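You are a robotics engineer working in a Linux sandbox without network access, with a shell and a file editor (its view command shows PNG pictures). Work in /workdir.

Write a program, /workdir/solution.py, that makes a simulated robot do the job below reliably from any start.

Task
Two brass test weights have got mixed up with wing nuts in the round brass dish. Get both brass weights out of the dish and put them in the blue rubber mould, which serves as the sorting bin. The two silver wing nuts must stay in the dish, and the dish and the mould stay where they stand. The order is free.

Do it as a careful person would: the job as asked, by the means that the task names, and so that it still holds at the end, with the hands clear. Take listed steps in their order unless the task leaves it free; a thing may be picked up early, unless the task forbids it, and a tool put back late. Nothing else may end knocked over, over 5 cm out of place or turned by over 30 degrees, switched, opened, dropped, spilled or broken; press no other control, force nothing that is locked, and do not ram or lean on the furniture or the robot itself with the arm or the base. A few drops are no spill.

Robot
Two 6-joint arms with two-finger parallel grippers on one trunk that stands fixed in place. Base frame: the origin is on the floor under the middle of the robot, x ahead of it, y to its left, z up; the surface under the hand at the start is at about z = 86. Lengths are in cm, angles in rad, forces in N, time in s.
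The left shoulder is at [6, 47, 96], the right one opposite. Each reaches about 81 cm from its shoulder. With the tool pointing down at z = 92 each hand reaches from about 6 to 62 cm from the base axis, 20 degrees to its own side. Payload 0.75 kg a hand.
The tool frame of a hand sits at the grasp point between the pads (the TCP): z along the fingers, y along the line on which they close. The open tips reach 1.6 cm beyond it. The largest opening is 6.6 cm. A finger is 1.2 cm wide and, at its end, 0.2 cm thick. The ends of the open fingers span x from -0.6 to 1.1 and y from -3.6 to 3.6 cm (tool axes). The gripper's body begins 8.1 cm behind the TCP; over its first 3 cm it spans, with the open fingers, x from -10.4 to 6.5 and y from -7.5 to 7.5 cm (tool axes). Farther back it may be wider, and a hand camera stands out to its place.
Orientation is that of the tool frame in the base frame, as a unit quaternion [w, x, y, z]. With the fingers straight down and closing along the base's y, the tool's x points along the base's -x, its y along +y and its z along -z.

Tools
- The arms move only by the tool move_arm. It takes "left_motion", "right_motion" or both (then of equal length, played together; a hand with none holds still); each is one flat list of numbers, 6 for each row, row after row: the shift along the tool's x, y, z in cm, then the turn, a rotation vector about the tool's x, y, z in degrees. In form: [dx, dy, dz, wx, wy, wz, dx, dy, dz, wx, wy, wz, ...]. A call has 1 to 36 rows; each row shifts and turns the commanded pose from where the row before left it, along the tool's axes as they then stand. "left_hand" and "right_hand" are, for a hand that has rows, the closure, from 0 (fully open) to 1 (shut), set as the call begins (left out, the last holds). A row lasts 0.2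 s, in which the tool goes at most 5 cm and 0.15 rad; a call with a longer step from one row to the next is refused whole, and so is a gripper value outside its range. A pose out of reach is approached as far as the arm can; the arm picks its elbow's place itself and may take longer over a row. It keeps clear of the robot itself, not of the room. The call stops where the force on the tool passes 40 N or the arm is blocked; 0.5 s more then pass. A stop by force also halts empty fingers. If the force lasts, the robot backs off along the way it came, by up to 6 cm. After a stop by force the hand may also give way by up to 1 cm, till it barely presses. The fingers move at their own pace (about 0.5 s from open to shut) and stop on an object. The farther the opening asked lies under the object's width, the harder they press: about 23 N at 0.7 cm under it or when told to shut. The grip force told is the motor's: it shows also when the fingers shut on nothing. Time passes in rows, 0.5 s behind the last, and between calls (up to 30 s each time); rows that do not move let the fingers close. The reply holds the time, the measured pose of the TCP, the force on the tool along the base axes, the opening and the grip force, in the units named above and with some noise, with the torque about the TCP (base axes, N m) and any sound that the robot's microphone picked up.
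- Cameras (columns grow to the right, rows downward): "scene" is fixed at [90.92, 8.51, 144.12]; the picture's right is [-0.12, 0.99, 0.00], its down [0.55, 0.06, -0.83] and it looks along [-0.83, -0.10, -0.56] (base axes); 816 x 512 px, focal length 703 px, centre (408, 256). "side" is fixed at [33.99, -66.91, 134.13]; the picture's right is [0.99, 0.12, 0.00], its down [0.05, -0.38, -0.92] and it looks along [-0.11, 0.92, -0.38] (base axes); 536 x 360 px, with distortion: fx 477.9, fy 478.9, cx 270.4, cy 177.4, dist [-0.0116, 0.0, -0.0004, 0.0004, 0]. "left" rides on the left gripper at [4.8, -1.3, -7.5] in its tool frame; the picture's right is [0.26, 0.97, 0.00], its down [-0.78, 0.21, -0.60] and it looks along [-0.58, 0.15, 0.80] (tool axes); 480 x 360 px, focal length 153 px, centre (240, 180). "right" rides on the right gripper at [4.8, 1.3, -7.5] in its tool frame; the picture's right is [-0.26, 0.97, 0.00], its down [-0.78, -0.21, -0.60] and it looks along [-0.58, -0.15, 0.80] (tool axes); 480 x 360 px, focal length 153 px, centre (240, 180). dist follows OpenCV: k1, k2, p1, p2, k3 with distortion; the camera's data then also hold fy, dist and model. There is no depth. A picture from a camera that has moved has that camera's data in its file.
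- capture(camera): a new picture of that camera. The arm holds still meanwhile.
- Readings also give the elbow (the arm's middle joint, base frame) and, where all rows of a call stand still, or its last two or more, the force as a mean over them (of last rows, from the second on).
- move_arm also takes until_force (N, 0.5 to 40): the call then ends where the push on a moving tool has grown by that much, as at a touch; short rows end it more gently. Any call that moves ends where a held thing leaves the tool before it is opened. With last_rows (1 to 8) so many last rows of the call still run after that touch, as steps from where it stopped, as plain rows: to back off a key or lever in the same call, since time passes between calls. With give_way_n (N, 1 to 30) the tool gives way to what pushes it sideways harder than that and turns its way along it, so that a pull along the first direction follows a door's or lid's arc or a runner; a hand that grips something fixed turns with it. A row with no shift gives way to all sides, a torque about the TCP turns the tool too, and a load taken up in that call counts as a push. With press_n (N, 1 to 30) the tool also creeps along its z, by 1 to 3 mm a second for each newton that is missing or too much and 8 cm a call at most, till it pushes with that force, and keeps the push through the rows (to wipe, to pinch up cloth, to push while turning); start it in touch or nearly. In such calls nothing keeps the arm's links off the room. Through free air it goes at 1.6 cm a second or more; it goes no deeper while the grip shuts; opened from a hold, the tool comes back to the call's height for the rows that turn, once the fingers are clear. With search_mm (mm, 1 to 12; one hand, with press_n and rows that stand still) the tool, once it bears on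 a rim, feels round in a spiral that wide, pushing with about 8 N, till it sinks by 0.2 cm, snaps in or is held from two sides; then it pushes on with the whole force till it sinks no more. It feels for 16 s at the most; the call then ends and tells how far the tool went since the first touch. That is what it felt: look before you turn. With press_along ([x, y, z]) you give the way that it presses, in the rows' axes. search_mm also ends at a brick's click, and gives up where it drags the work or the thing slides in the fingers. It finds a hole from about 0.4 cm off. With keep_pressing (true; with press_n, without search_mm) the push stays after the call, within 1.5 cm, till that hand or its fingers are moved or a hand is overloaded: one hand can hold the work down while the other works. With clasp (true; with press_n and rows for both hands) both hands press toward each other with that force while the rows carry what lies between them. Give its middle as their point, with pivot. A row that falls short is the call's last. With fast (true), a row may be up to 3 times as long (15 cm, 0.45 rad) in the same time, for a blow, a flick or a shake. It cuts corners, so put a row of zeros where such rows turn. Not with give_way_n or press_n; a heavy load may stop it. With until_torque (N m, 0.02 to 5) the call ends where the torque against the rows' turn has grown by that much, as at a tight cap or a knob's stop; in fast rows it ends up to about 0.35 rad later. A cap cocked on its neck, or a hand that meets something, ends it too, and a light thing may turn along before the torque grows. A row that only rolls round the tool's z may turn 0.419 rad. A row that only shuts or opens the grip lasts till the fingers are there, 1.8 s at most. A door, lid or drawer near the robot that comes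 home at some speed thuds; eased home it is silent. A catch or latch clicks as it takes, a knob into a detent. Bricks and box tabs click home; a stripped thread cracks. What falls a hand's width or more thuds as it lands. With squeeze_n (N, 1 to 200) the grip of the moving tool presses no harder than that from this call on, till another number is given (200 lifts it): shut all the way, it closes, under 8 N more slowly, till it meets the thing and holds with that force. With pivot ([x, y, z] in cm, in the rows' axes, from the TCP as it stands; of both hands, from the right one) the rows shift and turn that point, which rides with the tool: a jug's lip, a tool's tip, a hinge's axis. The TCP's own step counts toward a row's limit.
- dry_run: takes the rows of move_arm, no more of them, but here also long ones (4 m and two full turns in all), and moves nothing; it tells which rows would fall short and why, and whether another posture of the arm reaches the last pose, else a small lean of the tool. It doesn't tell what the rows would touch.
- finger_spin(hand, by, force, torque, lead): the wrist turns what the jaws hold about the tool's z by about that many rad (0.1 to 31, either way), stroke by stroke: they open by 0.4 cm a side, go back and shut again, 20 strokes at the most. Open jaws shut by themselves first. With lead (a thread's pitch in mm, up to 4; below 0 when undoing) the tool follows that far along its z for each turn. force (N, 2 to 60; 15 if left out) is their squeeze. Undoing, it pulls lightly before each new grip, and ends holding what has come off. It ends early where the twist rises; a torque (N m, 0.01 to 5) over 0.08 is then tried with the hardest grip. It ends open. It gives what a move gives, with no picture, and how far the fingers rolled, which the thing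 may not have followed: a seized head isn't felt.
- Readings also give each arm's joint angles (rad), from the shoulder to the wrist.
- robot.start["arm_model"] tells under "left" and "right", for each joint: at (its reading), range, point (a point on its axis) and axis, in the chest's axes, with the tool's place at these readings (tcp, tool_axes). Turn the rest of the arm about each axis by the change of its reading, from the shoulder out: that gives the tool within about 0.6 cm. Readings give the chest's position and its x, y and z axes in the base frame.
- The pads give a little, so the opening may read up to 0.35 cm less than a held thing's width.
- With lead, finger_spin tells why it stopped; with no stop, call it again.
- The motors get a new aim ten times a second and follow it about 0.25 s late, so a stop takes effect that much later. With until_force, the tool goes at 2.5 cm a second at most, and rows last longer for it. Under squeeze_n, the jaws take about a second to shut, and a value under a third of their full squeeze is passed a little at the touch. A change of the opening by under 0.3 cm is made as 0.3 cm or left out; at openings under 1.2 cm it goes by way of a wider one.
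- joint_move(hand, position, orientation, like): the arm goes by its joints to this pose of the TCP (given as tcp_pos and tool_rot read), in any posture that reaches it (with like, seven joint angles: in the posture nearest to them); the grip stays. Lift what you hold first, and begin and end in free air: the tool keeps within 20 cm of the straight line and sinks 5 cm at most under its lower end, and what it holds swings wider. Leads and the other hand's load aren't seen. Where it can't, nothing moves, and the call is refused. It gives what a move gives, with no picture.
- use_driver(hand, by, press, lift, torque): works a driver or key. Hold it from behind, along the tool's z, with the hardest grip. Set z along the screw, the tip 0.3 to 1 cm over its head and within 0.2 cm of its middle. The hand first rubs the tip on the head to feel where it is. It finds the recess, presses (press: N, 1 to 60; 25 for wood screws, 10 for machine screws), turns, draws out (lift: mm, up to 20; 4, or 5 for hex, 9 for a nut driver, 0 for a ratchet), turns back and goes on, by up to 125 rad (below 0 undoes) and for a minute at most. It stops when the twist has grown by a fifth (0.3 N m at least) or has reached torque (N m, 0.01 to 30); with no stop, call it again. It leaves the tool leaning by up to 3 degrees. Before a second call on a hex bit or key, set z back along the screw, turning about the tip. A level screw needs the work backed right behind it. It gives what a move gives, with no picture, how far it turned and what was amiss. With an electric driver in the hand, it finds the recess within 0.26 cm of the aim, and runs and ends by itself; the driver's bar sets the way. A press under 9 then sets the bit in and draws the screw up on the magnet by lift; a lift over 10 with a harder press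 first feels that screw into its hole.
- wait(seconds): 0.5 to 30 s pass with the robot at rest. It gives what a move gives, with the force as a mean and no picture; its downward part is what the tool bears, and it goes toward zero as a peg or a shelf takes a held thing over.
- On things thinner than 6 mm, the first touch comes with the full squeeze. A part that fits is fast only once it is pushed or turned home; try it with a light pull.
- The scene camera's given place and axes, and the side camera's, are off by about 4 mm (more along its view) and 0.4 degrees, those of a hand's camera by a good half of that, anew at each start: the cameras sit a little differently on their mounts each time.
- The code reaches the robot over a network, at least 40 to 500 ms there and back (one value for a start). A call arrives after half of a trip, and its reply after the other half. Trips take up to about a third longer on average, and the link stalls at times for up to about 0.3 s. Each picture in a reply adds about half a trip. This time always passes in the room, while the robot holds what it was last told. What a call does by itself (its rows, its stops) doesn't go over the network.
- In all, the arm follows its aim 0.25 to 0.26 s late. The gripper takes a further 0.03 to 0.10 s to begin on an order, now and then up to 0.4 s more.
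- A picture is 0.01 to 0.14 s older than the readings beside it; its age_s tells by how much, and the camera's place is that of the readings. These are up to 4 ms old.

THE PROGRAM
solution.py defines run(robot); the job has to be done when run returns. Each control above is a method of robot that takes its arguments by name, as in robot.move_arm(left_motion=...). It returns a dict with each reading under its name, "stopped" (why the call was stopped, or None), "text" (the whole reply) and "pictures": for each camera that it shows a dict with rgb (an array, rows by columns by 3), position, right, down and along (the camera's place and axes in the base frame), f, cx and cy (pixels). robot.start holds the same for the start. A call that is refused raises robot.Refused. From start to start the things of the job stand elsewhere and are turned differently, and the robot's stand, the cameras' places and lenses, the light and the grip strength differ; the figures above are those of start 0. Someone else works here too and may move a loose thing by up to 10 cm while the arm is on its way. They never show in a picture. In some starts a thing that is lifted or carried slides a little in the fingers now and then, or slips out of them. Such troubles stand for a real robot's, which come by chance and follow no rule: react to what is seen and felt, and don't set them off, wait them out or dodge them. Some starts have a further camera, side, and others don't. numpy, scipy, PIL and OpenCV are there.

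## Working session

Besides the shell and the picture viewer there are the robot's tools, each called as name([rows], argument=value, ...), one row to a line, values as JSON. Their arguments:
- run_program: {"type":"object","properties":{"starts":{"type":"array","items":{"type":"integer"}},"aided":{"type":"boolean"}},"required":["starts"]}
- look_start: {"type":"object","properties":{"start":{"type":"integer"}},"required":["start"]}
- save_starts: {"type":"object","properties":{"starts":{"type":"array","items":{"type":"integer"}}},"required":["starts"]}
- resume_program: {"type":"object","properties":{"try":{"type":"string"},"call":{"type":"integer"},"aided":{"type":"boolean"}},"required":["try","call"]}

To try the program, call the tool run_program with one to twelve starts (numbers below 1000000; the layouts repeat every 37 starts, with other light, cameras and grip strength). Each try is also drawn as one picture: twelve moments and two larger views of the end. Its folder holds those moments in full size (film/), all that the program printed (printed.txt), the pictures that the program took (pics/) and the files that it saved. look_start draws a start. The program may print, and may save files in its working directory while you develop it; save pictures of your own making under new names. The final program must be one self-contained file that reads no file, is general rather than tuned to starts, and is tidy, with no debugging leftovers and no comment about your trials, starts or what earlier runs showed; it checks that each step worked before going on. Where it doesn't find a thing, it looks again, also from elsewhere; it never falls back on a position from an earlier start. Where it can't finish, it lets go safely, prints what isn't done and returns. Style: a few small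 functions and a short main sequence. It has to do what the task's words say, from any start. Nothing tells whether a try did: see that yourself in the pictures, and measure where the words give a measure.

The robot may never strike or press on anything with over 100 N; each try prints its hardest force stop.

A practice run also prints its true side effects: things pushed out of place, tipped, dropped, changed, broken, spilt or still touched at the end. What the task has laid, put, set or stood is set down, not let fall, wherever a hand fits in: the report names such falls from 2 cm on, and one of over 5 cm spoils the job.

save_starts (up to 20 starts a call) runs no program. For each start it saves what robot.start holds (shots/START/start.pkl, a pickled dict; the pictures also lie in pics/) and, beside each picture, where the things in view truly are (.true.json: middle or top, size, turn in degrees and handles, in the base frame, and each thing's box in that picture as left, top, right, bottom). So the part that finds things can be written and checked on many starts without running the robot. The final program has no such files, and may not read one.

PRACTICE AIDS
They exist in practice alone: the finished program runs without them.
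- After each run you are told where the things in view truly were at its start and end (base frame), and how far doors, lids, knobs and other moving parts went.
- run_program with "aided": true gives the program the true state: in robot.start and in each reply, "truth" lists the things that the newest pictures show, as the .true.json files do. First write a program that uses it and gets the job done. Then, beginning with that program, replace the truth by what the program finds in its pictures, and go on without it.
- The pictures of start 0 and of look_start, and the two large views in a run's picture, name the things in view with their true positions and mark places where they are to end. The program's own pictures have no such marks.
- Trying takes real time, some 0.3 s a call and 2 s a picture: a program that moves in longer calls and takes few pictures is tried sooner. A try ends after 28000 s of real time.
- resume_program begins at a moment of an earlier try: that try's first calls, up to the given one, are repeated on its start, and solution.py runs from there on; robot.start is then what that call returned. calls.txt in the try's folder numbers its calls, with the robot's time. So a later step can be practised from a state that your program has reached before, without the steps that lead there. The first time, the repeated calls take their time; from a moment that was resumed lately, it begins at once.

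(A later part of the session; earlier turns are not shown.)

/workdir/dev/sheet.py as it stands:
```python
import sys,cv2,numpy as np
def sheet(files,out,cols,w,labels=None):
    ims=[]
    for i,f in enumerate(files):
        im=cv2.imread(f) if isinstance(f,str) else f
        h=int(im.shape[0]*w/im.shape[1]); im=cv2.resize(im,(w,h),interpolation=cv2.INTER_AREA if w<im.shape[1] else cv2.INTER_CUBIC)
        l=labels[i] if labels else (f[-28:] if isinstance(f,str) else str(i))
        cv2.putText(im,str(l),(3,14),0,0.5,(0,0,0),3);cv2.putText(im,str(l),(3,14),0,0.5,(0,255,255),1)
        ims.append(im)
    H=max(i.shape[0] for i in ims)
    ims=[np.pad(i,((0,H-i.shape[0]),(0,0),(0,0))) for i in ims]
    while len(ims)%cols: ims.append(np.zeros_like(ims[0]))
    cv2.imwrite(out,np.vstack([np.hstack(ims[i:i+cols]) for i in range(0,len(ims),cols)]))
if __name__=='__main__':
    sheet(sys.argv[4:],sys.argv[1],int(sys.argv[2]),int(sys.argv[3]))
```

run_program(starts=[272,273,274,275,276,277,278,279,280,281,282,283])

```text
start 272: the program ran to its end; ended at 172 s after 107 calls; force stops 0; side effects: none; picture: runs/055_start272/film.png
truly, at the start (base frame, cm): middle test weight middle [62.5, -15.7, 88.0], turned -6.0 degrees; soap mould middle [47.4, 0.6, 88.5], turned 61.0 degrees; large test weight middle [57.1, -19.2, 88.2], turned -6.0 degrees; diesel injector middle [50.3, 21.6, 92.5], turned -6.0 degrees; workshop rag middle [42.7, -38.6, 86.1], its own corners [[34.6, -47.2, 86.1], [49.3, -48.0, 86.1], [50.5, -30.3, 86.1], [35.8, -29.5, 86.2]], 100% lying open; diesel injector middle [50.7, 25.6, 92.5], turned -6.0 degrees; wing nut middle [57.6, -14.7, 87.2], turned -6.0 degrees; diesel injector middle [51.1, 29.6, 92.5], turned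 -6.0 degrees; brass dish middle [59.8, -17.5, 88.9], turned -6.0 degrees; injector rack middle [50.9, 27.6, 88.0], turned -6.0 degrees; wing nut middle [62.0, -20.2, 87.2], turned -6.0 degrees; diesel injector middle [51.5, 33.6, 92.5], turned -6.0 degrees; blow booth door middle [63.3, -43.1, 97.7], turned to 0.0 degrees (shut 0.0, open 105.0)
truly, at the end (base frame, cm): middle test weight middle [47.8, 0.6, 88.1], turned 11.0 degrees; soap mould middle [47.4, 0.6, 88.5], turned 61.0 degrees; large test weight middle [45.5, -2.5, 88.3], turned 16.0 degrees; workshop rag middle [42.7, -38.6, 86.1], its own corners [[34.6, -47.2, 86.1], [49.3, -48.0, 86.1], [50.5, -30.3, 86.1], [35.8, -29.5, 86.2]], 100% lying open; vice crank middle [25.4, -60.3, 94.3], turned to 0.0 degrees (shut 0.0, open 360.0); diesel injector middle [51.1, 29.6, 92.5], turned -6.0 degrees; diesel injector middle [51.5, 33.6, 92.5], turned -6.0 degrees; diesel injector middle [50.7, 25.6, 92.5], turned -6.0 degrees; diesel injector middle [50.3, 21.6, 92.5], turned -6.0 degrees; injector rack middle [50.9, 27.6, 88.0], turned -6.0 degrees; bench vice jaw middle [36.7, -61.4, 94.3], slid to 0.0 (shut 0.0, open 5.6); rusty pipe nipple middle [51.8, 47.4, 87.3], turned 84.0 degrees; rusty coach bolt middle [51.8, 53.2, 86.9], turned 85.0 degrees; blow booth door middle [63.3, -43.1, 97.7], turned to 0.0 degrees (shut 0.0, open 105.0); wing nut middle [57.6, -14.7, 87.2], turned -6.0 degrees; brass dish middle [59.8, -17.5, 88.9], turned -6.0 degrees
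truly, parts that move: blow booth door turns from 0 (shut) to 105 (open) degrees: 0 at the start, 0 to 0 on the way, 0 at the end; vice crank turns from 0 (shut) to 360 (open) degrees: 0 at the start, 0 to 0 on the way, 0 at the end; bench vice jaw slides from 0 (shut) to 56 (open) mm: 0 at the start, 0 to 0 on the way, 0 at the end; battery charger switch turns from 0 (shut) to 70 (open) degrees: -0 at the start, -0 to -0 on the way, -0 at the end; injector tester pump lever turns from 0 (shut) to 40 (open) degrees: -0 at the start, -0 to -0 on the way, -0 at the end
Looking again: the weight slipped out.
Looking again: the small weight is no longer where it was.
The large weight is in the mould.
The small weight is in the mould.

start 273: the program ran to its end; ended at 162 s after 100 calls; force stops 0; side effects: none; picture: runs/055_start273/film.png
truly, at the start (base frame, cm): middle test weight middle [41.3, -12.9, 88.0], turned -2.0 degrees; soap mould middle [36.7, 3.2, 88.5], turned -155.0 degrees; large test weight middle [36.2, -16.7, 88.2], turned -2.0 degrees; workshop rag middle [41.3, -37.6, 86.1], its own corners [[33.8, -46.6, 86.1], [48.5, -46.6, 86.1], [48.6, -28.9, 86.1], [33.9, -29.0, 86.2]], 100% lying open; wing nut middle [41.2, -17.4, 87.2], turned -2.0 degrees; brass dish middle [38.8, -14.8, 88.9], turned -2.0 degrees; wing nut middle [36.4, -12.2, 87.2], turned -2.0 degrees; diesel injector middle [45.4, 23.0, 92.5], turned -2.0 degrees; diesel injector middle [45.5, 27.0, 92.5], turned -2.0 degrees; blow booth door middle [62.2, -40.9, 97.7], turned to 0.0 degrees (shut 0.0, open 105.0); bench vice jaw middle [36.7, -60.8, 94.3], slid to 0.0 (shut 0.0, open 5.6); vice crank middle [25.3, -60.3, 94.3], turned to 0.0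 degrees (shut 0.0, open 360.0); diesel injector middle [45.7, 31.0, 92.5], turned -2.0 degrees; injector rack middle [45.6, 29.0, 88.0], turned -2.0 degrees; diesel injector middle [45.8, 35.0, 92.5], turned -2.0 degrees; battery charger switch middle [68.9, -15.9, 90.5], turned to -0.0 degrees (shut 0.0, open 70.0)
truly, at the end (base frame, cm): middle test weight middle [38.7, 5.4, 88.1], turned 59.0 degrees; soap mould middle [36.7, 3.2, 88.5], turned -155.0 degrees; large test weight middle [35.9, 2.2, 88.3], turned 77.0 degrees; diesel injector middle [45.7, 31.0, 92.5], turned -2.0 degrees; diesel injector middle [45.8, 35.0, 92.5], turned -2.0 degrees; diesel injector middle [45.5, 27.0, 92.5], turned -2.0 degrees; diesel injector middle [45.4, 23.0, 92.5], turned -2.0 degrees; workshop rag middle [41.3, -37.6, 86.1], its own corners [[33.8, -46.6, 86.1], [48.5, -46.6, 86.1], [48.6, -28.9, 86.1], [33.9, -29.0, 86.2]], 100% lying open; injector rack middle [45.6, 29.0, 88.0], turned -2.0 degrees; brass dish middle [38.8, -14.8, 88.9], turned -2.0 degrees; vice crank middle [25.3, -60.3, 94.3], turned to 0.0 degrees (shut 0.0, open 360.0); wing nut middle [41.2, -17.4, 87.2], turned -2.0 degrees; wing nut middle [36.4, -12.2, 87.2], turned -2.0 degrees; rusty pipe nipple middle [45.4, 48.8, 87.3], turned 88.0 degrees; bench vice jaw middle [36.7, -60.8, 94.3], slid to 0.0 (shut 0.0, open 5.6); rusty coach bolt middle [45.0, 54.5, 86.9], turned 88.0 degrees
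truly, parts that move: blow booth door turns from 0 (shut) to 105 (open) degrees: 0 at the start, 0 to 0 on the way, 0 at the end; bench vice jaw slides from 0 (shut) to 56 (open) mm: 0 at the start, 0 to 0 on the way, 0 at the end; vice crank turns from 0 (shut) to 360 (open) degrees: 0 at the start, 0 to 0 on the way, 0 at the end; battery charger switch turns from 0 (shut) to 70 (open) degrees: -0 at the start, -0 to -0 on the way, -0 at the end; injector tester pump lever turns from 0 (shut) to 40 (open) degrees: -0 at the start, -0 to -0 on the way, -0 at the end
Looking again: the weight slipped out.
The large weight is in the mould.
The small weight is in the mould.

start 274: the program ran to its end; ended at 101 s after 70 calls; force stops 0; side effects: none; picture: runs/055_start274/film.png
truly, at the start (base frame, cm): middle test weight middle [57.7, -6.6, 88.0], turned 3.0 degrees; soap mould middle [49.1, 7.8, 88.5], turned 75.0 degrees; large test weight middle [52.9, -10.8, 88.2], turned 3.0 degrees; workshop rag middle [49.3, -31.7, 86.1], its own corners [[42.5, -41.4, 86.1], [57.2, -40.0, 86.1], [55.7, -22.4, 86.1], [41.0, -23.8, 86.2]], 100% lying open; diesel injector middle [47.8, 28.9, 92.5], turned 3.0 degrees; wing nut middle [52.7, -6.3, 87.2], turned 3.0 degrees; brass dish middle [55.3, -8.7, 88.9], turned 3.0 degrees; diesel injector middle [47.6, 32.9, 92.5], turned 3.0 degrees; wing nut middle [58.0, -11.1, 87.2], turned 3.0 degrees; diesel injector middle [47.4, 36.9, 92.5], turned 3.0 degrees; injector rack middle [47.5, 34.9, 88.0], turned 3.0 degrees; diesel injector middle [47.2, 40.9, 92.5], turned 3.0 degrees; vice crank middle [35.4, -55.8, 94.3], turned to 0.0 degrees (shut 0.0, open 360.0); bench vice jaw middle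 [46.8, -55.2, 94.3], slid to 0.0 (shut 0.0, open 5.6); blow booth door middle [70.3, -33.1, 97.7], turned to 0.0 degrees (shut 0.0, open 105.0)
truly, at the end (base frame, cm): middle test weight middle [50.1, 8.3, 88.1], turned 27.0 degrees; soap mould middle [49.1, 7.8, 88.5], turned 75.0 degrees; large test weight middle [48.2, 4.9, 88.3], turned 23.0 degrees; diesel injector middle [47.6, 32.9, 92.5], turned 3.0 degrees; diesel injector middle [47.4, 36.9, 92.5], turned 3.0 degrees; diesel injector middle [47.8, 28.9, 92.5], turned 3.0 degrees; vice crank middle [35.4, -55.8, 94.3], turned to 0.0 degrees (shut 0.0, open 360.0); diesel injector middle [47.2, 40.9, 92.5], turned 3.0 degrees; injector rack middle [47.5, 34.9, 88.0], turned 3.0 degrees; workshop rag middle [49.3, -31.7, 86.1], its own corners [[42.5, -41.4, 86.1], [57.2, -40.0, 86.1], [55.7, -22.4, 86.1], [41.0, -23.8, 86.2]], 100% lying open; bench vice jaw middle [46.8, -55.2, 94.3], slid to 0.0 (shut 0.0, open 5.6); rusty pipe nipple middle [45.4, 54.6, 87.3], turned 93.0 degrees; rusty coach bolt middle [44.6, 60.3, 86.9], turned 93.0 degrees; wing nut middle [52.7, -6.3, 87.2], turned 3.0 degrees; brass dish middle [55.3, -8.7, 88.9], turned 3.0 degrees; rusty hinge strap middle [44.8, 66.8, 86.4], turned 93.0 degrees
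truly, parts that move: vice crank turns from 0 (shut) to 360 (open) degrees: 0 at the start, 0 to 0 on the way, 0 at the end; bench vice jaw slides from 0 (shut) to 56 (open) mm: 0 at the start, 0 to 0 on the way, 0 at the end; blow booth door turns from 0 (shut) to 105 (open) degrees: 0 at the start, 0 to 0 on the way, 0 at the end; battery charger switch turns from 0 (shut) to 70 (open) degrees: -0 at the start, -0 to -0 on the way, -0 at the end; injector tester pump lever turns from 0 (shut) to 40 (open) degrees: -0 at the start, -0 to -0 on the way, -0 at the end
The large weight is in the mould.
The small weight is in the mould.

start 275: the program ran to its end; ended at 313 s after 160 calls; force stops 0; side effects: none; picture: runs/055_start275/film.png
truly, at the start (base frame, cm): middle test weight middle [58.7, -5.5, 88.0], turned 2.0 degrees; soap mould middle [47.3, 19.3, 88.5], turned 9.0 degrees; large test weight middle [53.9, -9.7, 88.2], turned 2.0 degrees; diesel injector middle [48.7, 30.1, 92.5], turned 2.0 degrees; wing nut middle [53.7, -5.2, 87.2], turned 2.0 degrees; workshop rag middle [49.5, -30.6, 86.1], its own corners [[42.7, -40.3, 86.1], [57.4, -39.0, 86.1], [56.1, -21.4, 86.1], [41.4, -22.6, 86.2]], 100% lying open; brass dish middle [56.3, -7.6, 88.9], turned 2.0 degrees; diesel injector middle [48.5, 34.1, 92.5], turned 2.0 degrees; wing nut middle [58.9, -10.0, 87.2], turned 2.0 degrees; diesel injector middle [48.3, 38.1, 92.5], turned 2.0 degrees; injector rack middle [48.4, 36.1, 88.0], turned 2.0 degrees; diesel injector middle [48.2, 42.1, 92.5], turned 2.0 degrees; vice crank middle [35.4, -54.6, 94.3], turned to 0.0 degrees (shut 0.0, open 360.0); bench vice jaw middle [46.8, -54.1, 94.3], slid to 0.0 (shut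 0.0, open 5.6); blow booth door middle [70.5, -32.2, 97.7], turned to 0.0 degrees (shut 0.0, open 105.0)
truly, at the end (base frame, cm): middle test weight middle [48.9, 20.9, 88.1], turned 30.0 degrees; soap mould middle [47.3, 19.3, 88.5], turned 9.0 degrees; large test weight middle [46.0, 18.1, 88.3], turned -18.0 degrees; vice crank middle [35.4, -54.6, 94.3], turned to 0.0 degrees (shut 0.0, open 360.0); diesel injector middle [48.5, 34.1, 92.5], turned 2.0 degrees; diesel injector middle [48.3, 38.1, 92.5], turned 2.0 degrees; diesel injector middle [48.7, 30.1, 92.5], turned 2.0 degrees; diesel injector middle [48.2, 42.1, 92.5], turned 2.0 degrees; injector rack middle [48.4, 36.1, 88.0], turned 2.0 degrees; workshop rag middle [49.5, -30.6, 86.1], its own corners [[42.7, -40.3, 86.1], [57.4, -39.0, 86.1], [56.1, -21.4, 86.1], [41.4, -22.6, 86.2]], 100% lying open; bench vice jaw middle [46.8, -54.1, 94.3], slid to 0.0 (shut 0.0, open 5.6); rusty pipe nipple middle [46.6, 55.8, 87.3], turned 92.0 degrees; rusty coach bolt middle [45.8, 61.5, 86.9], turned 93.0 degrees
truly, parts that move: vice crank turns from 0 (shut) to 360 (open) degrees: 0 at the start, 0 to 0 on the way, 0 at the end; bench vice jaw slides from 0 (shut) to 56 (open) mm: 0 at the start, 0 to 0 on the way, 0 at the end; blow booth door turns from 0 (shut) to 105 (open) degrees: 0 at the start, 0 to 0 on the way, 0 at the end; battery charger switch turns from 0 (shut) to 70 (open) degrees: -0 at the start, -0 to -0 on the way, -0 at the end; injector tester pump lever turns from 0 (shut) to 40 (open) degrees: -0 at the start, -0 to -0 on the way, -0 at the end; pressure pipe union turns from 0 (shut) to 85 (open) degrees: 85 at the start, 85 to 85 on the way, 85 at the end
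Looking again: the large weight is no longer where it was.
The large weight is in the mould.
The small weight is in the mould.

start 276: the program ran to its end; ended at 158 s after 101 calls; force stops 0; side effects: none; picture: runs/055_start276/film.png
truly, at the start (base frame, cm): middle test weight middle [58.8, -15.3, 88.0], turned -2.0 degrees; soap mould middle [49.5, 6.2, 88.5], turned -60.0 degrees; large test weight middle [53.7, -19.1, 88.2], turned -2.0 degrees; workshop rag middle [43.5, -39.3, 86.1], its own corners [[35.9, -48.4, 86.1], [50.6, -48.3, 86.1], [50.8, -30.7, 86.1], [36.0, -30.7, 86.2]], 100% lying open; diesel injector middle [47.7, 21.2, 92.5], turned -2.0 degrees; diesel injector middle [47.8, 25.2, 92.5], turned -2.0 degrees; wing nut middle [53.9, -14.6, 87.2], turned -2.0 degrees; brass dish middle [56.3, -17.2, 88.9], turned -2.0 degrees; diesel injector middle [48.0, 29.2, 92.5], turned -2.0 degrees; wing nut middle [58.7, -19.7, 87.2], turned -2.0 degrees; injector rack middle [47.9, 27.2, 88.0], turned -2.0 degrees; diesel injector middle [48.1, 33.2, 92.5], turned -2.0 degrees; blow booth door middle [64.3, -42.7, 97.7], turned to 0.0 degrees (shut 0.0, open 105.0); vice crank middle [27.5, -62.1, 94.3], turned to 0.0 degrees (shut 0.0, open 360.0); bench vice jaw middle [38.8, -62.5, 94.3], slid to 0.0 (shut 0.0, open 5.6); battery charger switch middle [71.1, -17.7, 90.5], turned to -0.0 degrees (shut 0.0, open 70.0)
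truly, at the end (base frame, cm): middle test weight middle [50.3, 4.3, 88.1], turned -8.0 degrees; soap mould middle [49.5, 6.2, 88.5], turned -60.0 degrees; large test weight middle [50.1, 7.7, 88.3], turned 111.0 degrees; diesel injector middle [48.1, 33.2, 92.5], turned -2.0 degrees; diesel injector middle [48.0, 29.2, 92.5], turned -2.0 degrees; diesel injector middle [47.8, 25.2, 92.5], turned -2.0 degrees; workshop rag middle [43.5, -39.3, 86.1], its own corners [[35.9, -48.4, 86.1], [50.6, -48.3, 86.1], [50.8, -30.7, 86.1], [36.0, -30.7, 86.2]], 100% lying open; diesel injector middle [47.7, 21.2, 92.5], turned -2.0 degrees; vice crank middle [27.5, -62.1, 94.3], turned to 0.0 degrees (shut 0.0, open 360.0); injector rack middle [47.9, 27.2, 88.0], turned -2.0 degrees; rusty pipe nipple middle [47.7, 47.0, 87.3], turned 88.0 degrees; bench vice jaw middle [38.8, -62.5, 94.3], slid to 0.0 (shut 0.0, open 5.6); rusty coach bolt middle [47.3, 52.8, 86.9], turned 88.0 degrees; wing nut middle [53.9, -14.6, 87.2], turned -2.0 degrees; brass dish middle [56.3, -17.2, 88.9], turned -2.0 degrees; rusty hinge strap middle [48.1, 59.2, 86.4], turned 88.0 degrees
truly, parts that move: blow booth door turns from 0 (shut) to 105 (open) degrees: 0 at the start, 0 to 0 on the way, 0 at the end; vice crank turns from 0 (shut) to 360 (open) degrees: 0 at the start, 0 to 0 on the way, 0 at the end; bench vice jaw slides from 0 (shut) to 56 (open) mm: 0 at the start, 0 to 0 on the way, 0 at the end; battery charger switch turns from 0 (shut) to 70 (open) degrees: -0 at the start, -0 to -0 on the way, -0 at the end; injector tester pump lever turns from 0 (shut) to 40 (open) degrees: -0 at the start, -0 to -0 on the way, -0 at the end; pressure pipe union turns from 0 (shut) to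 85 (open) degrees: 85 at the start, 85 to 85 on the way, 85 at the end
The large weight is in the mould.
The small weight is in the mould.

start 277: the program ran to its end; ended at 96 s after 71 calls; force stops 0; side effects: none; picture: runs/055_start277/film.png
truly, at the start (base frame, cm): middle test weight middle [40.3, -11.4, 88.0], turned -3.0 degrees; soap mould middle [38.3, 1.2, 88.5], turned -30.0 degrees; large test weight middle [35.1, -15.2, 88.2], turned -3.0 degrees; workshop rag middle [41.1, -36.1, 86.1], its own corners [[33.4, -45.1, 86.1], [48.1, -45.2, 86.1], [48.4, -27.5, 86.1], [33.7, -27.5, 86.2]], 100% lying open; blow booth door middle [61.8, -39.6, 97.7], turned to 0.0 degrees (shut 0.0, open 105.0); wing nut middle [35.3, -10.7, 87.2], turned -3.0 degrees; wing nut middle [40.1, -15.9, 87.2], turned -3.0 degrees; brass dish middle [37.7, -13.3, 88.9], turned -3.0 degrees; bench vice jaw middle [36.2, -59.3, 94.3], slid to 0.0 (shut 0.0, open 5.6); diesel injector middle [45.7, 24.4, 92.5], turned -3.0 degrees; vice crank middle [24.8, -58.7, 94.3], turned to 0.0 degrees (shut 0.0, open 360.0); diesel injector middle [45.9, 28.4, 92.5], turned -3.0 degrees; diesel injector middle [46.1, 32.4, 92.5], turned -3.0 degrees; injector rack middle [46.0, 30.4, 88.0], turned -3.0 degrees; battery charger switch middle [68.8, -14.8, 90.5], turned to -0.0 degrees (shut 0.0, open 70.0); diesel injector middle [46.3, 36.4, 92.5], turned -3.0 degrees
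truly, at the end (base frame, cm): middle test weight middle [40.8, 1.4, 88.1], turned 13.0 degrees; soap mould middle [38.3, 1.2, 88.5], turned -30.0 degrees; large test weight middle [36.9, 0.9, 88.3], turned 18.0 degrees; diesel injector middle [46.1, 32.4, 92.5], turned -3.0 degrees; diesel injector middle [46.3, 36.4, 92.5], turned -3.0 degrees; diesel injector middle [45.9, 28.4, 92.5], turned -3.0 degrees; diesel injector middle [45.7, 24.4, 92.5], turned -3.0 degrees; workshop rag middle [41.1, -36.1, 86.1], its own corners [[33.4, -45.1, 86.1], [48.1, -45.2, 86.1], [48.4, -27.5, 86.1], [33.7, -27.5, 86.2]], 100% lying open; vice crank middle [24.8, -58.7, 94.3], turned to 0.0 degrees (shut 0.0, open 360.0); injector rack middle [46.0, 30.4, 88.0], turned -3.0 degrees; brass dish middle [37.7, -13.3, 88.9], turned -3.0 degrees; wing nut middle [40.1, -15.9, 87.2], turned -3.0 degrees; bench vice jaw middle [36.2, -59.3, 94.3], slid to 0.0 (shut 0.0, open 5.6); wing nut middle [35.3, -10.7, 87.2], turned -3.0 degrees; rusty pipe nipple middle [45.9, 50.2, 87.3], turned 87.0 degrees; rusty coach bolt middle [45.6, 55.9, 86.9], turned 87.0 degrees
truly, parts that move: blow booth door turns from 0 (shut) to 105 (open) degrees: 0 at the start, 0 to 0 on the way, 0 at the end; bench vice jaw slides from 0 (shut) to 56 (open) mm: 0 at the start, 0 to 0 on the way, 0 at the end; vice crank turns from 0 (shut) to 360 (open) degrees: 0 at the start, 0 to 0 on the way, 0 at the end; battery charger switch turns from 0 (shut) to 70 (open) degrees: -0 at the start, -0 to -0 on the way, -0 at the end; injector tester pump lever turns from 0 (shut) to 40 (open) degrees: -0 at the start, -0 to -0 on the way, -0 at the end
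The large weight is in the mould.
The small weight is in the mould.

start 278: the program ran to its end; ended at 219 s after 108 calls; force stops 0; side effects: none; picture: runs/055_start278/film.png
truly, at the start (base frame, cm): middle test weight middle [57.9, -5.4, 88.0], turned -1.0 degrees; soap mould middle [59.0, 6.5, 88.5], turned -164.0 degrees; large test weight middle [52.9, -9.3, 88.2], turned -1.0 degrees; diesel injector middle [51.6, 30.7, 92.5], turned -1.0 degrees; wing nut middle [52.9, -4.8, 87.2], turned -1.0 degrees; brass dish middle [55.4, -7.3, 88.9], turned -1.0 degrees; diesel injector middle [51.7, 34.7, 92.5], turned -1.0 degrees; workshop rag middle [49.2, -29.9, 86.1], its own corners [[41.8, -39.2, 86.1], [56.6, -38.7, 86.1], [56.2, -21.1, 86.1], [41.5, -21.5, 86.2]], 100% lying open; wing nut middle [57.9, -9.9, 87.2], turned -1.0 degrees; diesel injector middle [51.7, 38.7, 92.5], turned -1.0 degrees; injector rack middle [51.7, 36.7, 88.0], turned -1.0 degrees; diesel injector middle [51.7, 42.7, 92.5], turned -1.0 degrees; vice crank middle [33.8, -53.1, 94.3], turned to 0.0 degrees (shut 0.0, open 360.0)
truly, at the end (base frame, cm): middle test weight middle [61.8, 5.6, 88.1], turned -3.0 degrees; soap mould middle [59.1, 6.5, 88.5], turned -164.0 degrees; large test weight middle [56.3, 5.4, 88.3], turned 4.0 degrees; vice crank middle [33.8, -53.1, 94.3], turned to 0.0 degrees (shut 0.0, open 360.0); diesel injector middle [51.7, 34.7, 92.5], turned -1.0 degrees; diesel injector middle [51.6, 30.7, 92.5], turned -1.0 degrees; diesel injector middle [51.7, 38.7, 92.5], turned -1.0 degrees; bench vice jaw middle [45.1, -53.2, 94.3], slid to 0.0 (shut 0.0, open 5.6); diesel injector middle [51.7, 42.7, 92.5], turned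 -1.0 degrees; workshop rag middle [49.2, -29.9, 86.1], its own corners [[41.8, -39.2, 86.1], [56.6, -38.7, 86.1], [56.2, -21.1, 86.1], [41.5, -21.5, 86.2]], 100% lying open; injector rack middle [51.7, 36.7, 88.0], turned -1.0 degrees; rusty pipe nipple middle [50.9, 56.5, 87.3], turned 89.0 degrees; rusty coach bolt middle [50.4, 62.2, 86.9], turned 90.0 degrees
truly, parts that move: vice crank turns from 0 (shut) to 360 (open) degrees: 0 at the start, 0 to 0 on the way, 0 at the end; bench vice jaw slides from 0 (shut) to 56 (open) mm: 0 at the start, 0 to 0 on the way, 0 at the end; battery charger switch turns from 0 (shut) to 70 (open) degrees: -0 at the start, -0 to -0 on the way, -0 at the end; blow booth door turns from 0 (shut) to 105 (open) degrees: 0 at the start, 0 to 0 on the way, 0 at the end; injector tester pump lever turns from 0 (shut) to 40 (open) degrees: -0 at the start, -0 to -0 on the way, -0 at the end; pressure pipe union turns from 0 (shut) to 85 (open) degrees: 85 at the start, 85 to 85 on the way, 85 at the end
The large weight is in the mould.
The small weight is in the mould.

start 279: the program ran to its end; ended at 269 s after 149 calls; force stops 0; side effects: none; picture: runs/055_start279/film.png
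truly, at the start (base frame, cm): middle test weight middle [47.8, -6.0, 88.0], turned -3.0 degrees; soap mould middle [47.5, 14.7, 88.5], turned -166.0 degrees; large test weight middle [42.6, -9.7, 88.2], turned -3.0 degrees; diesel injector middle [47.7, 24.3, 92.5], turned -3.0 degrees; diesel injector middle [47.8, 28.3, 92.5], turned -3.0 degrees; wing nut middle [42.8, -5.2, 87.2], turned -3.0 degrees; diesel injector middle [48.0, 32.3, 92.5], turned -3.0 degrees; brass dish middle [45.2, -7.8, 88.9], turned -3.0 degrees; wing nut middle [47.6, -10.4, 87.2], turned -3.0 degrees; injector rack middle [47.9, 30.3, 88.0], turned -3.0 degrees; diesel injector middle [48.2, 36.3, 92.5], turned -3.0 degrees; workshop rag middle [43.1, -36.2, 86.1], its own corners [[35.4, -45.2, 86.1], [50.2, -45.3, 86.1], [50.4, -27.6, 86.1], [35.7, -27.6, 86.2]], 100% lying open; injector tester pump lever middle [73.8, 21.1, 109.9], turned to -0.0 degrees (shut 0.0, open 40.0); rusty pipe nipple middle [47.8, 50.1, 87.3], turned 87.0 degrees
truly, at the end (base frame, cm): middle test weight middle [45.7, 15.6, 88.1], turned -13.0 degrees; soap mould middle [47.5, 14.7, 88.5], turned -166.0 degrees; large test weight middle [49.5, 13.7, 88.3], turned 26.0 degrees; diesel injector middle [48.0, 32.3, 92.5], turned -3.0 degrees; diesel injector middle [47.8, 28.3, 92.5], turned -3.0 degrees; workshop rag middle [43.1, -36.2, 86.1], its own corners [[35.4, -45.2, 86.1], [50.2, -45.3, 86.1], [50.4, -27.6, 86.1], [35.7, -27.6, 86.2]], 100% lying open; diesel injector middle [47.7, 24.3, 92.5], turned -3.0 degrees; vice crank middle [26.9, -58.8, 94.3], turned to 0.0 degrees (shut 0.0, open 360.0); injector rack middle [47.9, 30.3, 88.0], turned -3.0 degrees; bench vice jaw middle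 [38.2, -59.4, 94.3], slid to 0.0 (shut 0.0, open 5.6); brass dish middle [45.2, -7.8, 88.9], turned -3.0 degrees; wing nut middle [47.6, -10.4, 87.2], turned -3.0 degrees; wing nut middle [42.8, -5.2, 87.2], turned -3.0 degrees; blow booth door middle [63.9, -39.7, 97.7], turned to 0.0 degrees (shut 0.0, open 105.0)
truly, parts that move: injector tester pump lever turns from 0 (shut) to 40 (open) degrees: -0 at the start, -0 to -0 on the way, -0 at the end; vice crank turns from 0 (shut) to 360 (open) degrees: 0 at the start, 0 to 0 on the way, 0 at the end; bench vice jaw slides from 0 (shut) to 56 (open) mm: 0 at the start, 0 to 0 on the way, 0 at the end; battery charger switch turns from 0 (shut) to 70 (open) degrees: -0 at the start, -0 to -0 on the way, -0 at the end; blow booth door turns from 0 (shut) to 105 (open) degrees: 0 at the start, 0 to 0 on the way, 0 at the end; pressure pipe union turns from 0 (shut) to 85 (open) degrees: 85 at the start, 85 to 85 on the way, 85 at the end
Looking again: the large weight is no longer where it was.
The large weight is in the mould.
The small weight is in the mould.

start 280: the program ran to its end; ended at 102 s after 73 calls; force stops 0; side effects: none; picture: runs/055_start280/film.png
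truly, at the start (base frame, cm): middle test weight middle [39.4, -8.3, 88.0], turned 1.0 degrees; soap mould middle [40.6, 3.0, 88.5], turned -180.0 degrees; large test weight middle [34.5, -12.4, 88.2], turned 1.0 degrees; brass dish middle [36.9, -10.4, 88.9], turned 1.0 degrees; wing nut middle [39.5, -12.8, 87.2], turned 1.0 degrees; wing nut middle [34.3, -7.9, 87.2], turned 1.0 degrees; workshop rag middle [43.3, -32.9, 86.1], its own corners [[36.3, -42.4, 86.1], [51.0, -41.4, 86.1], [50.1, -23.8, 86.1], [35.4, -24.8, 86.2]], 100% lying open; diesel injector middle [43.7, 27.8, 92.5], turned 1.0 degrees; diesel injector middle [43.6, 31.8, 92.5], turned 1.0 degrees; diesel injector middle [43.5, 35.8, 92.5], turned 1.0 degrees; blow booth door middle [64.3, -34.9, 97.7], turned to 0.0 degrees (shut 0.0, open 105.0); injector rack middle [43.6, 33.8, 88.0], turned 1.0 degrees; vice crank middle [28.7, -56.6, 94.3], turned to 0.0 degrees (shut 0.0, open 360.0); bench vice jaw middle [40.1, -56.3, 94.3], slid to 0.0 (shut 0.0, open 5.6); diesel injector middle [43.5, 39.8, 92.5], turned 1.0 degrees; battery charger switch middle [69.5, -9.6, 90.5], turned to -0.0 degrees (shut 0.0, open 70.0)
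truly, at the end (base frame, cm): middle test weight middle [42.9, 3.9, 88.1], turned 37.0 degrees; soap mould middle [40.6, 3.0, 88.5], turned -180.0 degrees; large test weight middle [38.8, 4.0, 88.3], turned 50.0 degrees; diesel injector middle [43.6, 31.8, 92.5], turned 1.0 degrees; diesel injector middle [43.5, 35.8, 92.5], turned 1.0 degrees; diesel injector middle [43.7, 27.8, 92.5], turned 1.0 degrees; diesel injector middle [43.5, 39.8, 92.5], turned 1.0 degrees; vice crank middle [28.7, -56.6, 94.3], turned to 0.0 degrees (shut 0.0, open 360.0); injector rack middle [43.6, 33.8, 88.0], turned 1.0 degrees; workshop rag middle [43.3, -32.9, 86.1], its own corners [[36.3, -42.4, 86.1], [51.0, -41.4, 86.1], [50.1, -23.8, 86.1], [35.4, -24.8, 86.2]], 100% lying open; bench vice jaw middle [40.1, -56.3, 94.3], slid to 0.0 (shut 0.0, open 5.6); wing nut middle [39.5, -12.8, 87.2], turned 1.0 degrees; brass dish middle [36.9, -10.4, 88.9], turned 1.0 degrees; wing nut middle [34.3, -7.9, 87.2], turned 1.0 degrees; rusty pipe nipple middle [42.1, 53.6, 87.3], turned 91.0 degrees; rusty coach bolt middle [41.4, 59.3, 86.9], turned 91.0 degrees
truly, parts that move: blow booth door turns from 0 (shut) to 105 (open) degrees: 0 at the start, 0 to 0 on the way, 0 at the end; vice crank turns from 0 (shut) to 360 (open) degrees: 0 at the start, 0 to 0 on the way, 0 at the end; bench vice jaw slides from 0 (shut) to 56 (open) mm: 0 at the start, 0 to 0 on the way, 0 at the end; battery charger switch turns from 0 (shut) to 70 (open) degrees: -0 at the start, -0 to -0 on the way, -0 at the end; injector tester pump lever turns from 0 (shut) to 40 (open) degrees: -0 at the start, -0 to -0 on the way, -0 at the end
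The large weight is in the mould.
The small weight is in the mould.

start 281: the program ran to its end; ended at 204 s after 112 calls; force stops 0; side effects: none; picture: runs/055_start281/film.png
truly, at the start (base frame, cm): middle test weight middle [50.2, -23.6, 88.0], turned -2.0 degrees; soap mould middle [45.9, -8.3, 88.5], turned 91.0 degrees; large test weight middle [45.0, -27.4, 88.2], turned -2.0 degrees; rusty coach bolt middle [42.6, 44.2, 86.9], turned 88.0 degrees; rusty hinge strap middle [43.5, 50.7, 86.4], turned 88.0 degrees; rusty pipe nipple middle [43.0, 38.5, 87.3], turned 88.0 degrees; workshop rag middle [38.6, -47.8, 86.1], its own corners [[31.0, -56.9, 86.1], [45.7, -56.9, 86.1], [45.9, -39.2, 86.1], [31.2, -39.2, 86.2]], 100% lying open; blow booth door middle [59.4, -51.2, 97.7], turned to 0.0 degrees (shut 0.0, open 105.0); diesel injector middle [43.4, 24.7, 92.5], turned -2.0 degrees; wing nut middle [50.0, -28.1, 87.2], turned -2.0 degrees; brass dish middle [47.6, -25.5, 88.9], turned -2.0 degrees; wing nut middle [45.2, -22.9, 87.2], turned -2.0 degrees; diesel injector middle [43.2, 20.7, 92.5], turned -2.0 degrees; bench vice jaw middle [33.9, -71.0, 94.3], slid to 0.0 (shut 0.0, open 5.6); wire wheel switch middle [66.3, 35.7, 90.8], turned to 0.0 degrees (shut 0.0, open 70.0); diesel injector middle [43.1, 16.7, 92.5], turned -2.0 degrees
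truly, at the end (base frame, cm): middle test weight middle [47.1, -9.1, 87.6], turned 33.0 degrees; soap mould middle [46.0, -8.4, 88.5], turned 91.0 degrees; large test weight middle [44.8, -10.1, 88.3], turned -43.0 degrees; diesel injector middle [43.4, 24.7, 92.5], turned -2.0 degrees; diesel injector middle [43.2, 20.7, 92.5], turned -2.0 degrees; rusty pipe nipple middle [43.0, 38.5, 87.3], turned 88.0 degrees; diesel injector middle [43.1, 16.7, 92.5], turned -2.0 degrees; rusty coach bolt middle [42.6, 44.2, 86.9], turned 88.0 degrees; workshop rag middle [38.6, -47.8, 86.1], its own corners [[31.0, -56.9, 86.1], [45.7, -56.9, 86.1], [45.9, -39.2, 86.1], [31.2, -39.2, 86.2]], 100% lying open; diesel injector middle [42.9, 12.7, 92.5], turned -2.0 degrees; injector rack middle [43.1, 18.7, 88.0], turned -2.0 degrees; wing nut middle [45.2, -22.9, 87.2], turned -2.0 degrees; brass dish middle [47.6, -25.5, 88.9], turned -2.0 degrees; wing nut middle [50.0, -28.1, 87.2], turned -2.0 degrees; rusty hinge strap middle [43.5, 50.7, 86.4], turned 88.0 degrees; vice crank middle [22.5, -70.5, 94.3], turned to 0.0 degrees (shut 0.0, open 360.0)
truly, parts that move: blow booth door turns from 0 (shut) to 105 (open) degrees: 0 at the start, 0 to 0 on the way, 0 at the end; bench vice jaw slides from 0 (shut) to 56 (open) mm: 0 at the start, 0 to 0 on the way, 0 at the end; wire wheel switch turns from 0 (shut) to 70 (open) degrees: 0 at the start, 0 to 0 on the way, 0 at the end; vice crank turns from 0 (shut) to 360 (open) degrees: 0 at the start, 0 to 0 on the way, 0 at the end; battery charger switch turns from 0 (shut) to 70 (open) degrees: -0 at the start, -0 to -0 on the way, -0 at the end; injector tester pump lever turns from 0 (shut) to 40 (open) degrees: -0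 at the start, -0 to -0 on the way, -0 at the end
Looking again: the weight slipped out.
Looking again: the weight slipped out.
Looking again: the weight slipped out.
The large weight is in the mould.
The small weight is in the mould.

start 282: the program ran to its end; ended at 150 s after 99 calls; force stops 0; side effects: wing nuts was pushed out of place; picture: runs/055_start282/film.png
truly, at the start (base frame, cm): middle test weight middle [41.8, -14.1, 88.0], turned -7.0 degrees; soap mould middle [48.5, -0.4, 88.5], turned 107.0 degrees; large test weight middle [36.4, -17.5, 88.2], turned -7.0 degrees; brass dish middle [39.1, -15.8, 88.9], turned -7.0 degrees; wing nut middle [41.3, -18.6, 87.2], turned -7.0 degrees; wing nut middle [36.9, -13.0, 87.2], turned -7.0 degrees; workshop rag middle [38.7, -38.6, 86.1], its own corners [[30.4, -47.0, 86.1], [45.1, -48.2, 86.1], [46.7, -30.5, 86.1], [32.0, -29.4, 86.2]], 100% lying open; diesel injector middle [47.6, 21.4, 92.5], turned -7.0 degrees; blow booth door middle [59.2, -43.6, 97.7], turned to 0.0 degrees (shut 0.0, open 105.0); diesel injector middle [48.1, 25.4, 92.5], turned -7.0 degrees; diesel injector middle [48.6, 29.4, 92.5], turned -7.0 degrees; bench vice jaw middle [32.2, -61.3, 94.3], slid to 0.0 (shut 0.0, open 5.6); vice crank middle [20.9, -60.0, 94.3], turned to 0.0 degrees (shut 0.0, open 360.0); injector rack middle [48.3, 27.4, 88.0], turned -7.0 degrees; battery charger switch middle [67.9, -19.2, 90.5], turned to -0.0 degrees (shut 0.0, open 70.0); diesel injector middle [49.0, 33.3, 92.5], turned -7.0 degrees
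truly, at the end (base frame, cm): middle test weight middle [49.0, 2.7, 88.1], turned 2.0 degrees; soap mould middle [48.5, -0.4, 88.5], turned 107.0 degrees; large test weight middle [48.6, -1.6, 87.8], turned 107.0 degrees; workshop rag middle [38.7, -38.6, 86.1], its own corners [[30.4, -47.0, 86.1], [45.1, -48.2, 86.1], [46.7, -30.5, 86.1], [32.0, -29.4, 86.2]], 100% lying open; wing nut middle [36.8, -19.9, 87.2], turned 1.0 degrees; diesel injector middle [48.6, 29.4, 92.5], turned -7.0 degrees; diesel injector middle [49.0, 33.3, 92.5], turned -7.0 degrees; diesel injector middle [48.1, 25.4, 92.5], turned -7.0 degrees; vice crank middle [20.9, -60.0, 94.3], turned to 0.0 degrees (shut 0.0, open 360.0); diesel injector middle [47.6, 21.4, 92.5], turned -7.0 degrees; brass dish middle [39.1, -15.7, 88.9], turned -7.0 degrees; wing nut middle [41.3, -18.5, 87.2], turned -7.0 degrees; bench vice jaw middle [32.2, -61.3, 94.3], slid to 0.0 (shut 0.0, open 5.6); injector rack middle [48.3, 27.4, 88.0], turned -7.0 degrees; rusty pipe nipple middle [49.7, 47.2, 87.3], turned 83.0 degrees; blow booth door middle [59.2, -43.6, 97.7], turned to 0.0 degrees (shut 0.0, open 105.0)
truly, parts that move: blow booth door turns from 0 (shut) to 105 (open) degrees: 0 at the start, 0 to 0 on the way, 0 at the end; bench vice jaw slides from 0 (shut) to 56 (open) mm: 0 at the start, 0 to 0 on the way, 0 at the end; vice crank turns from 0 (shut) to 360 (open) degrees: 0 at the start, 0 to 0 on the way, 0 at the end; battery charger switch turns from 0 (shut) to 70 (open) degrees: -0 at the start, -0 to -0 on the way, -0 at the end; injector tester pump lever turns from 0 (shut) to 40 (open) degrees: -0 at the start, -0 to -0 on the way, -0 at the end; pressure pipe union turns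 from 0 (shut) to 85 (open) degrees: 85 at the start, 85 to 85 on the way, 85 at the end
Looking again: the weight slipped out.
The large weight is in the mould.
The small weight is in the mould.

start 283: the program ran to its end; ended at 245 s after 147 calls; force stops 0; side effects: none; picture: runs/055_start283/film.png
truly, at the start (base frame, cm): middle test weight middle [46.3, 8.0, 88.0], turned 6.0 degrees; soap mould middle [48.1, 22.1, 88.5], turned 176.0 degrees; large test weight middle [41.7, 3.5, 88.2], turned 6.0 degrees; diesel injector middle [42.2, 33.3, 92.5], turned 6.0 degrees; wing nut middle [41.3, 8.0, 87.2], turned 6.0 degrees; diesel injector middle [41.8, 37.3, 92.5], turned 6.0 degrees; brass dish middle [44.0, 5.7, 88.9], turned 6.0 degrees; wing nut middle [46.7, 3.5, 87.2], turned 6.0 degrees; diesel injector middle [41.4, 41.2, 92.5], turned 6.0 degrees; injector rack middle [41.6, 39.3, 88.0], turned 6.0 degrees; diesel injector middle [41.0, 45.2, 92.5], turned 6.0 degrees; workshop rag middle [46.6, -27.2, 86.1], its own corners [[40.3, -37.3, 86.1], [54.9, -35.2, 86.1], [52.6, -17.7, 86.1], [38.0, -19.8, 86.2]], 100% lying open; injector tester pump lever middle [68.5, 33.9, 109.9], turned to -0.0 degrees (shut 0.0, open 40.0)
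truly, at the end (base frame, cm): middle test weight middle [50.1, 22.2, 87.6], turned -3.0 degrees; soap mould middle [48.1, 22.1, 88.5], turned 176.0 degrees; large test weight middle [46.6, 23.5, 88.3], turned -128.0 degrees; diesel injector middle [42.2, 33.3, 92.5], turned 6.0 degrees; diesel injector middle [41.8, 37.3, 92.5], turned 6.0 degrees; vice crank middle [33.8, -52.0, 94.3], turned to 0.0 degrees (shut 0.0, open 360.0); diesel injector middle [41.4, 41.2, 92.5], turned 6.0 degrees; diesel injector middle [41.0, 45.2, 92.5], turned 6.0 degrees; injector rack middle [41.6, 39.3, 88.0], turned 6.0 degrees; bench vice jaw middle [45.2, -50.9, 94.3], slid to 0.0 (shut 0.0, open 5.6); workshop rag middle [46.6, -27.2, 86.1], its own corners [[40.3, -37.3, 86.1], [54.9, -35.2, 86.1], [52.6, -17.7, 86.1], [38.0, -19.8, 86.2]], 100% lying open; wing nut middle [39.6, 8.9, 87.2], turned -2.0 degrees; rusty pipe nipple middle [38.6, 58.8, 87.3], turned 96.0 degrees; brass dish middle [43.2, 6.8, 88.9], turned 6.0 degrees; rusty coach bolt middle [37.5, 64.5, 86.9], turned 96.0 degrees; wing nut middle [46.0, 4.5, 87.2], turned 6.0 degrees
truly, parts that move: injector tester pump lever turns from 0 (shut) to 40 (open) degrees: -0 at the start, -0 to -0 on the way, -0 at the end; vice crank turns from 0 (shut) to 360 (open) degrees: 0 at the start, 0 to 0 on the way, 0 at the end; bench vice jaw slides from 0 (shut) to 56 (open) mm: 0 at the start, 0 to 0 on the way, 0 at the end; battery charger switch turns from 0 (shut) to 70 (open) degrees: -0 at the start, -0 to -0 on the way, -0 at the end; blow booth door turns from 0 (shut) to 105 (open) degrees: 0 at the start, 0 to 0 on the way, 0 at the end
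Looking again: the weight slipped out.
Looking again: the weight slipped out.
Looking again: the grip missed the weight.
The large weight is in the mould.
The small weight is in the mould.
```

```bash
cd /workdir && ls runs/055_start282/pics | grep png | tr '\n' ' '; fs=$(ls runs/055_start282/pics/*_right.png | sed -n '2,13p'); python3 dev/sheet.py /tmp/s.png 4 400 $fs
```

```text
000_left.png 000_right.png 000_scene.png 000_side.png 004_scene.png 005_side.png 008_right.png 012_right.png 014_right.png 017_right.png 019_right.png 028_scene.png 029_side.png 034_right.png 037_right.png 042_right.png 046_right.png 048_right.png 051_right.png 053_right.png 061_right.png 063_right.png 065_right.png 068_right.png 077_right.png 083_right.png 086_right.png 088_right.png 091_right.png 098_right.png 100_right.png 102_right.png 105_right.png 113_right.png 118_right.png 
```

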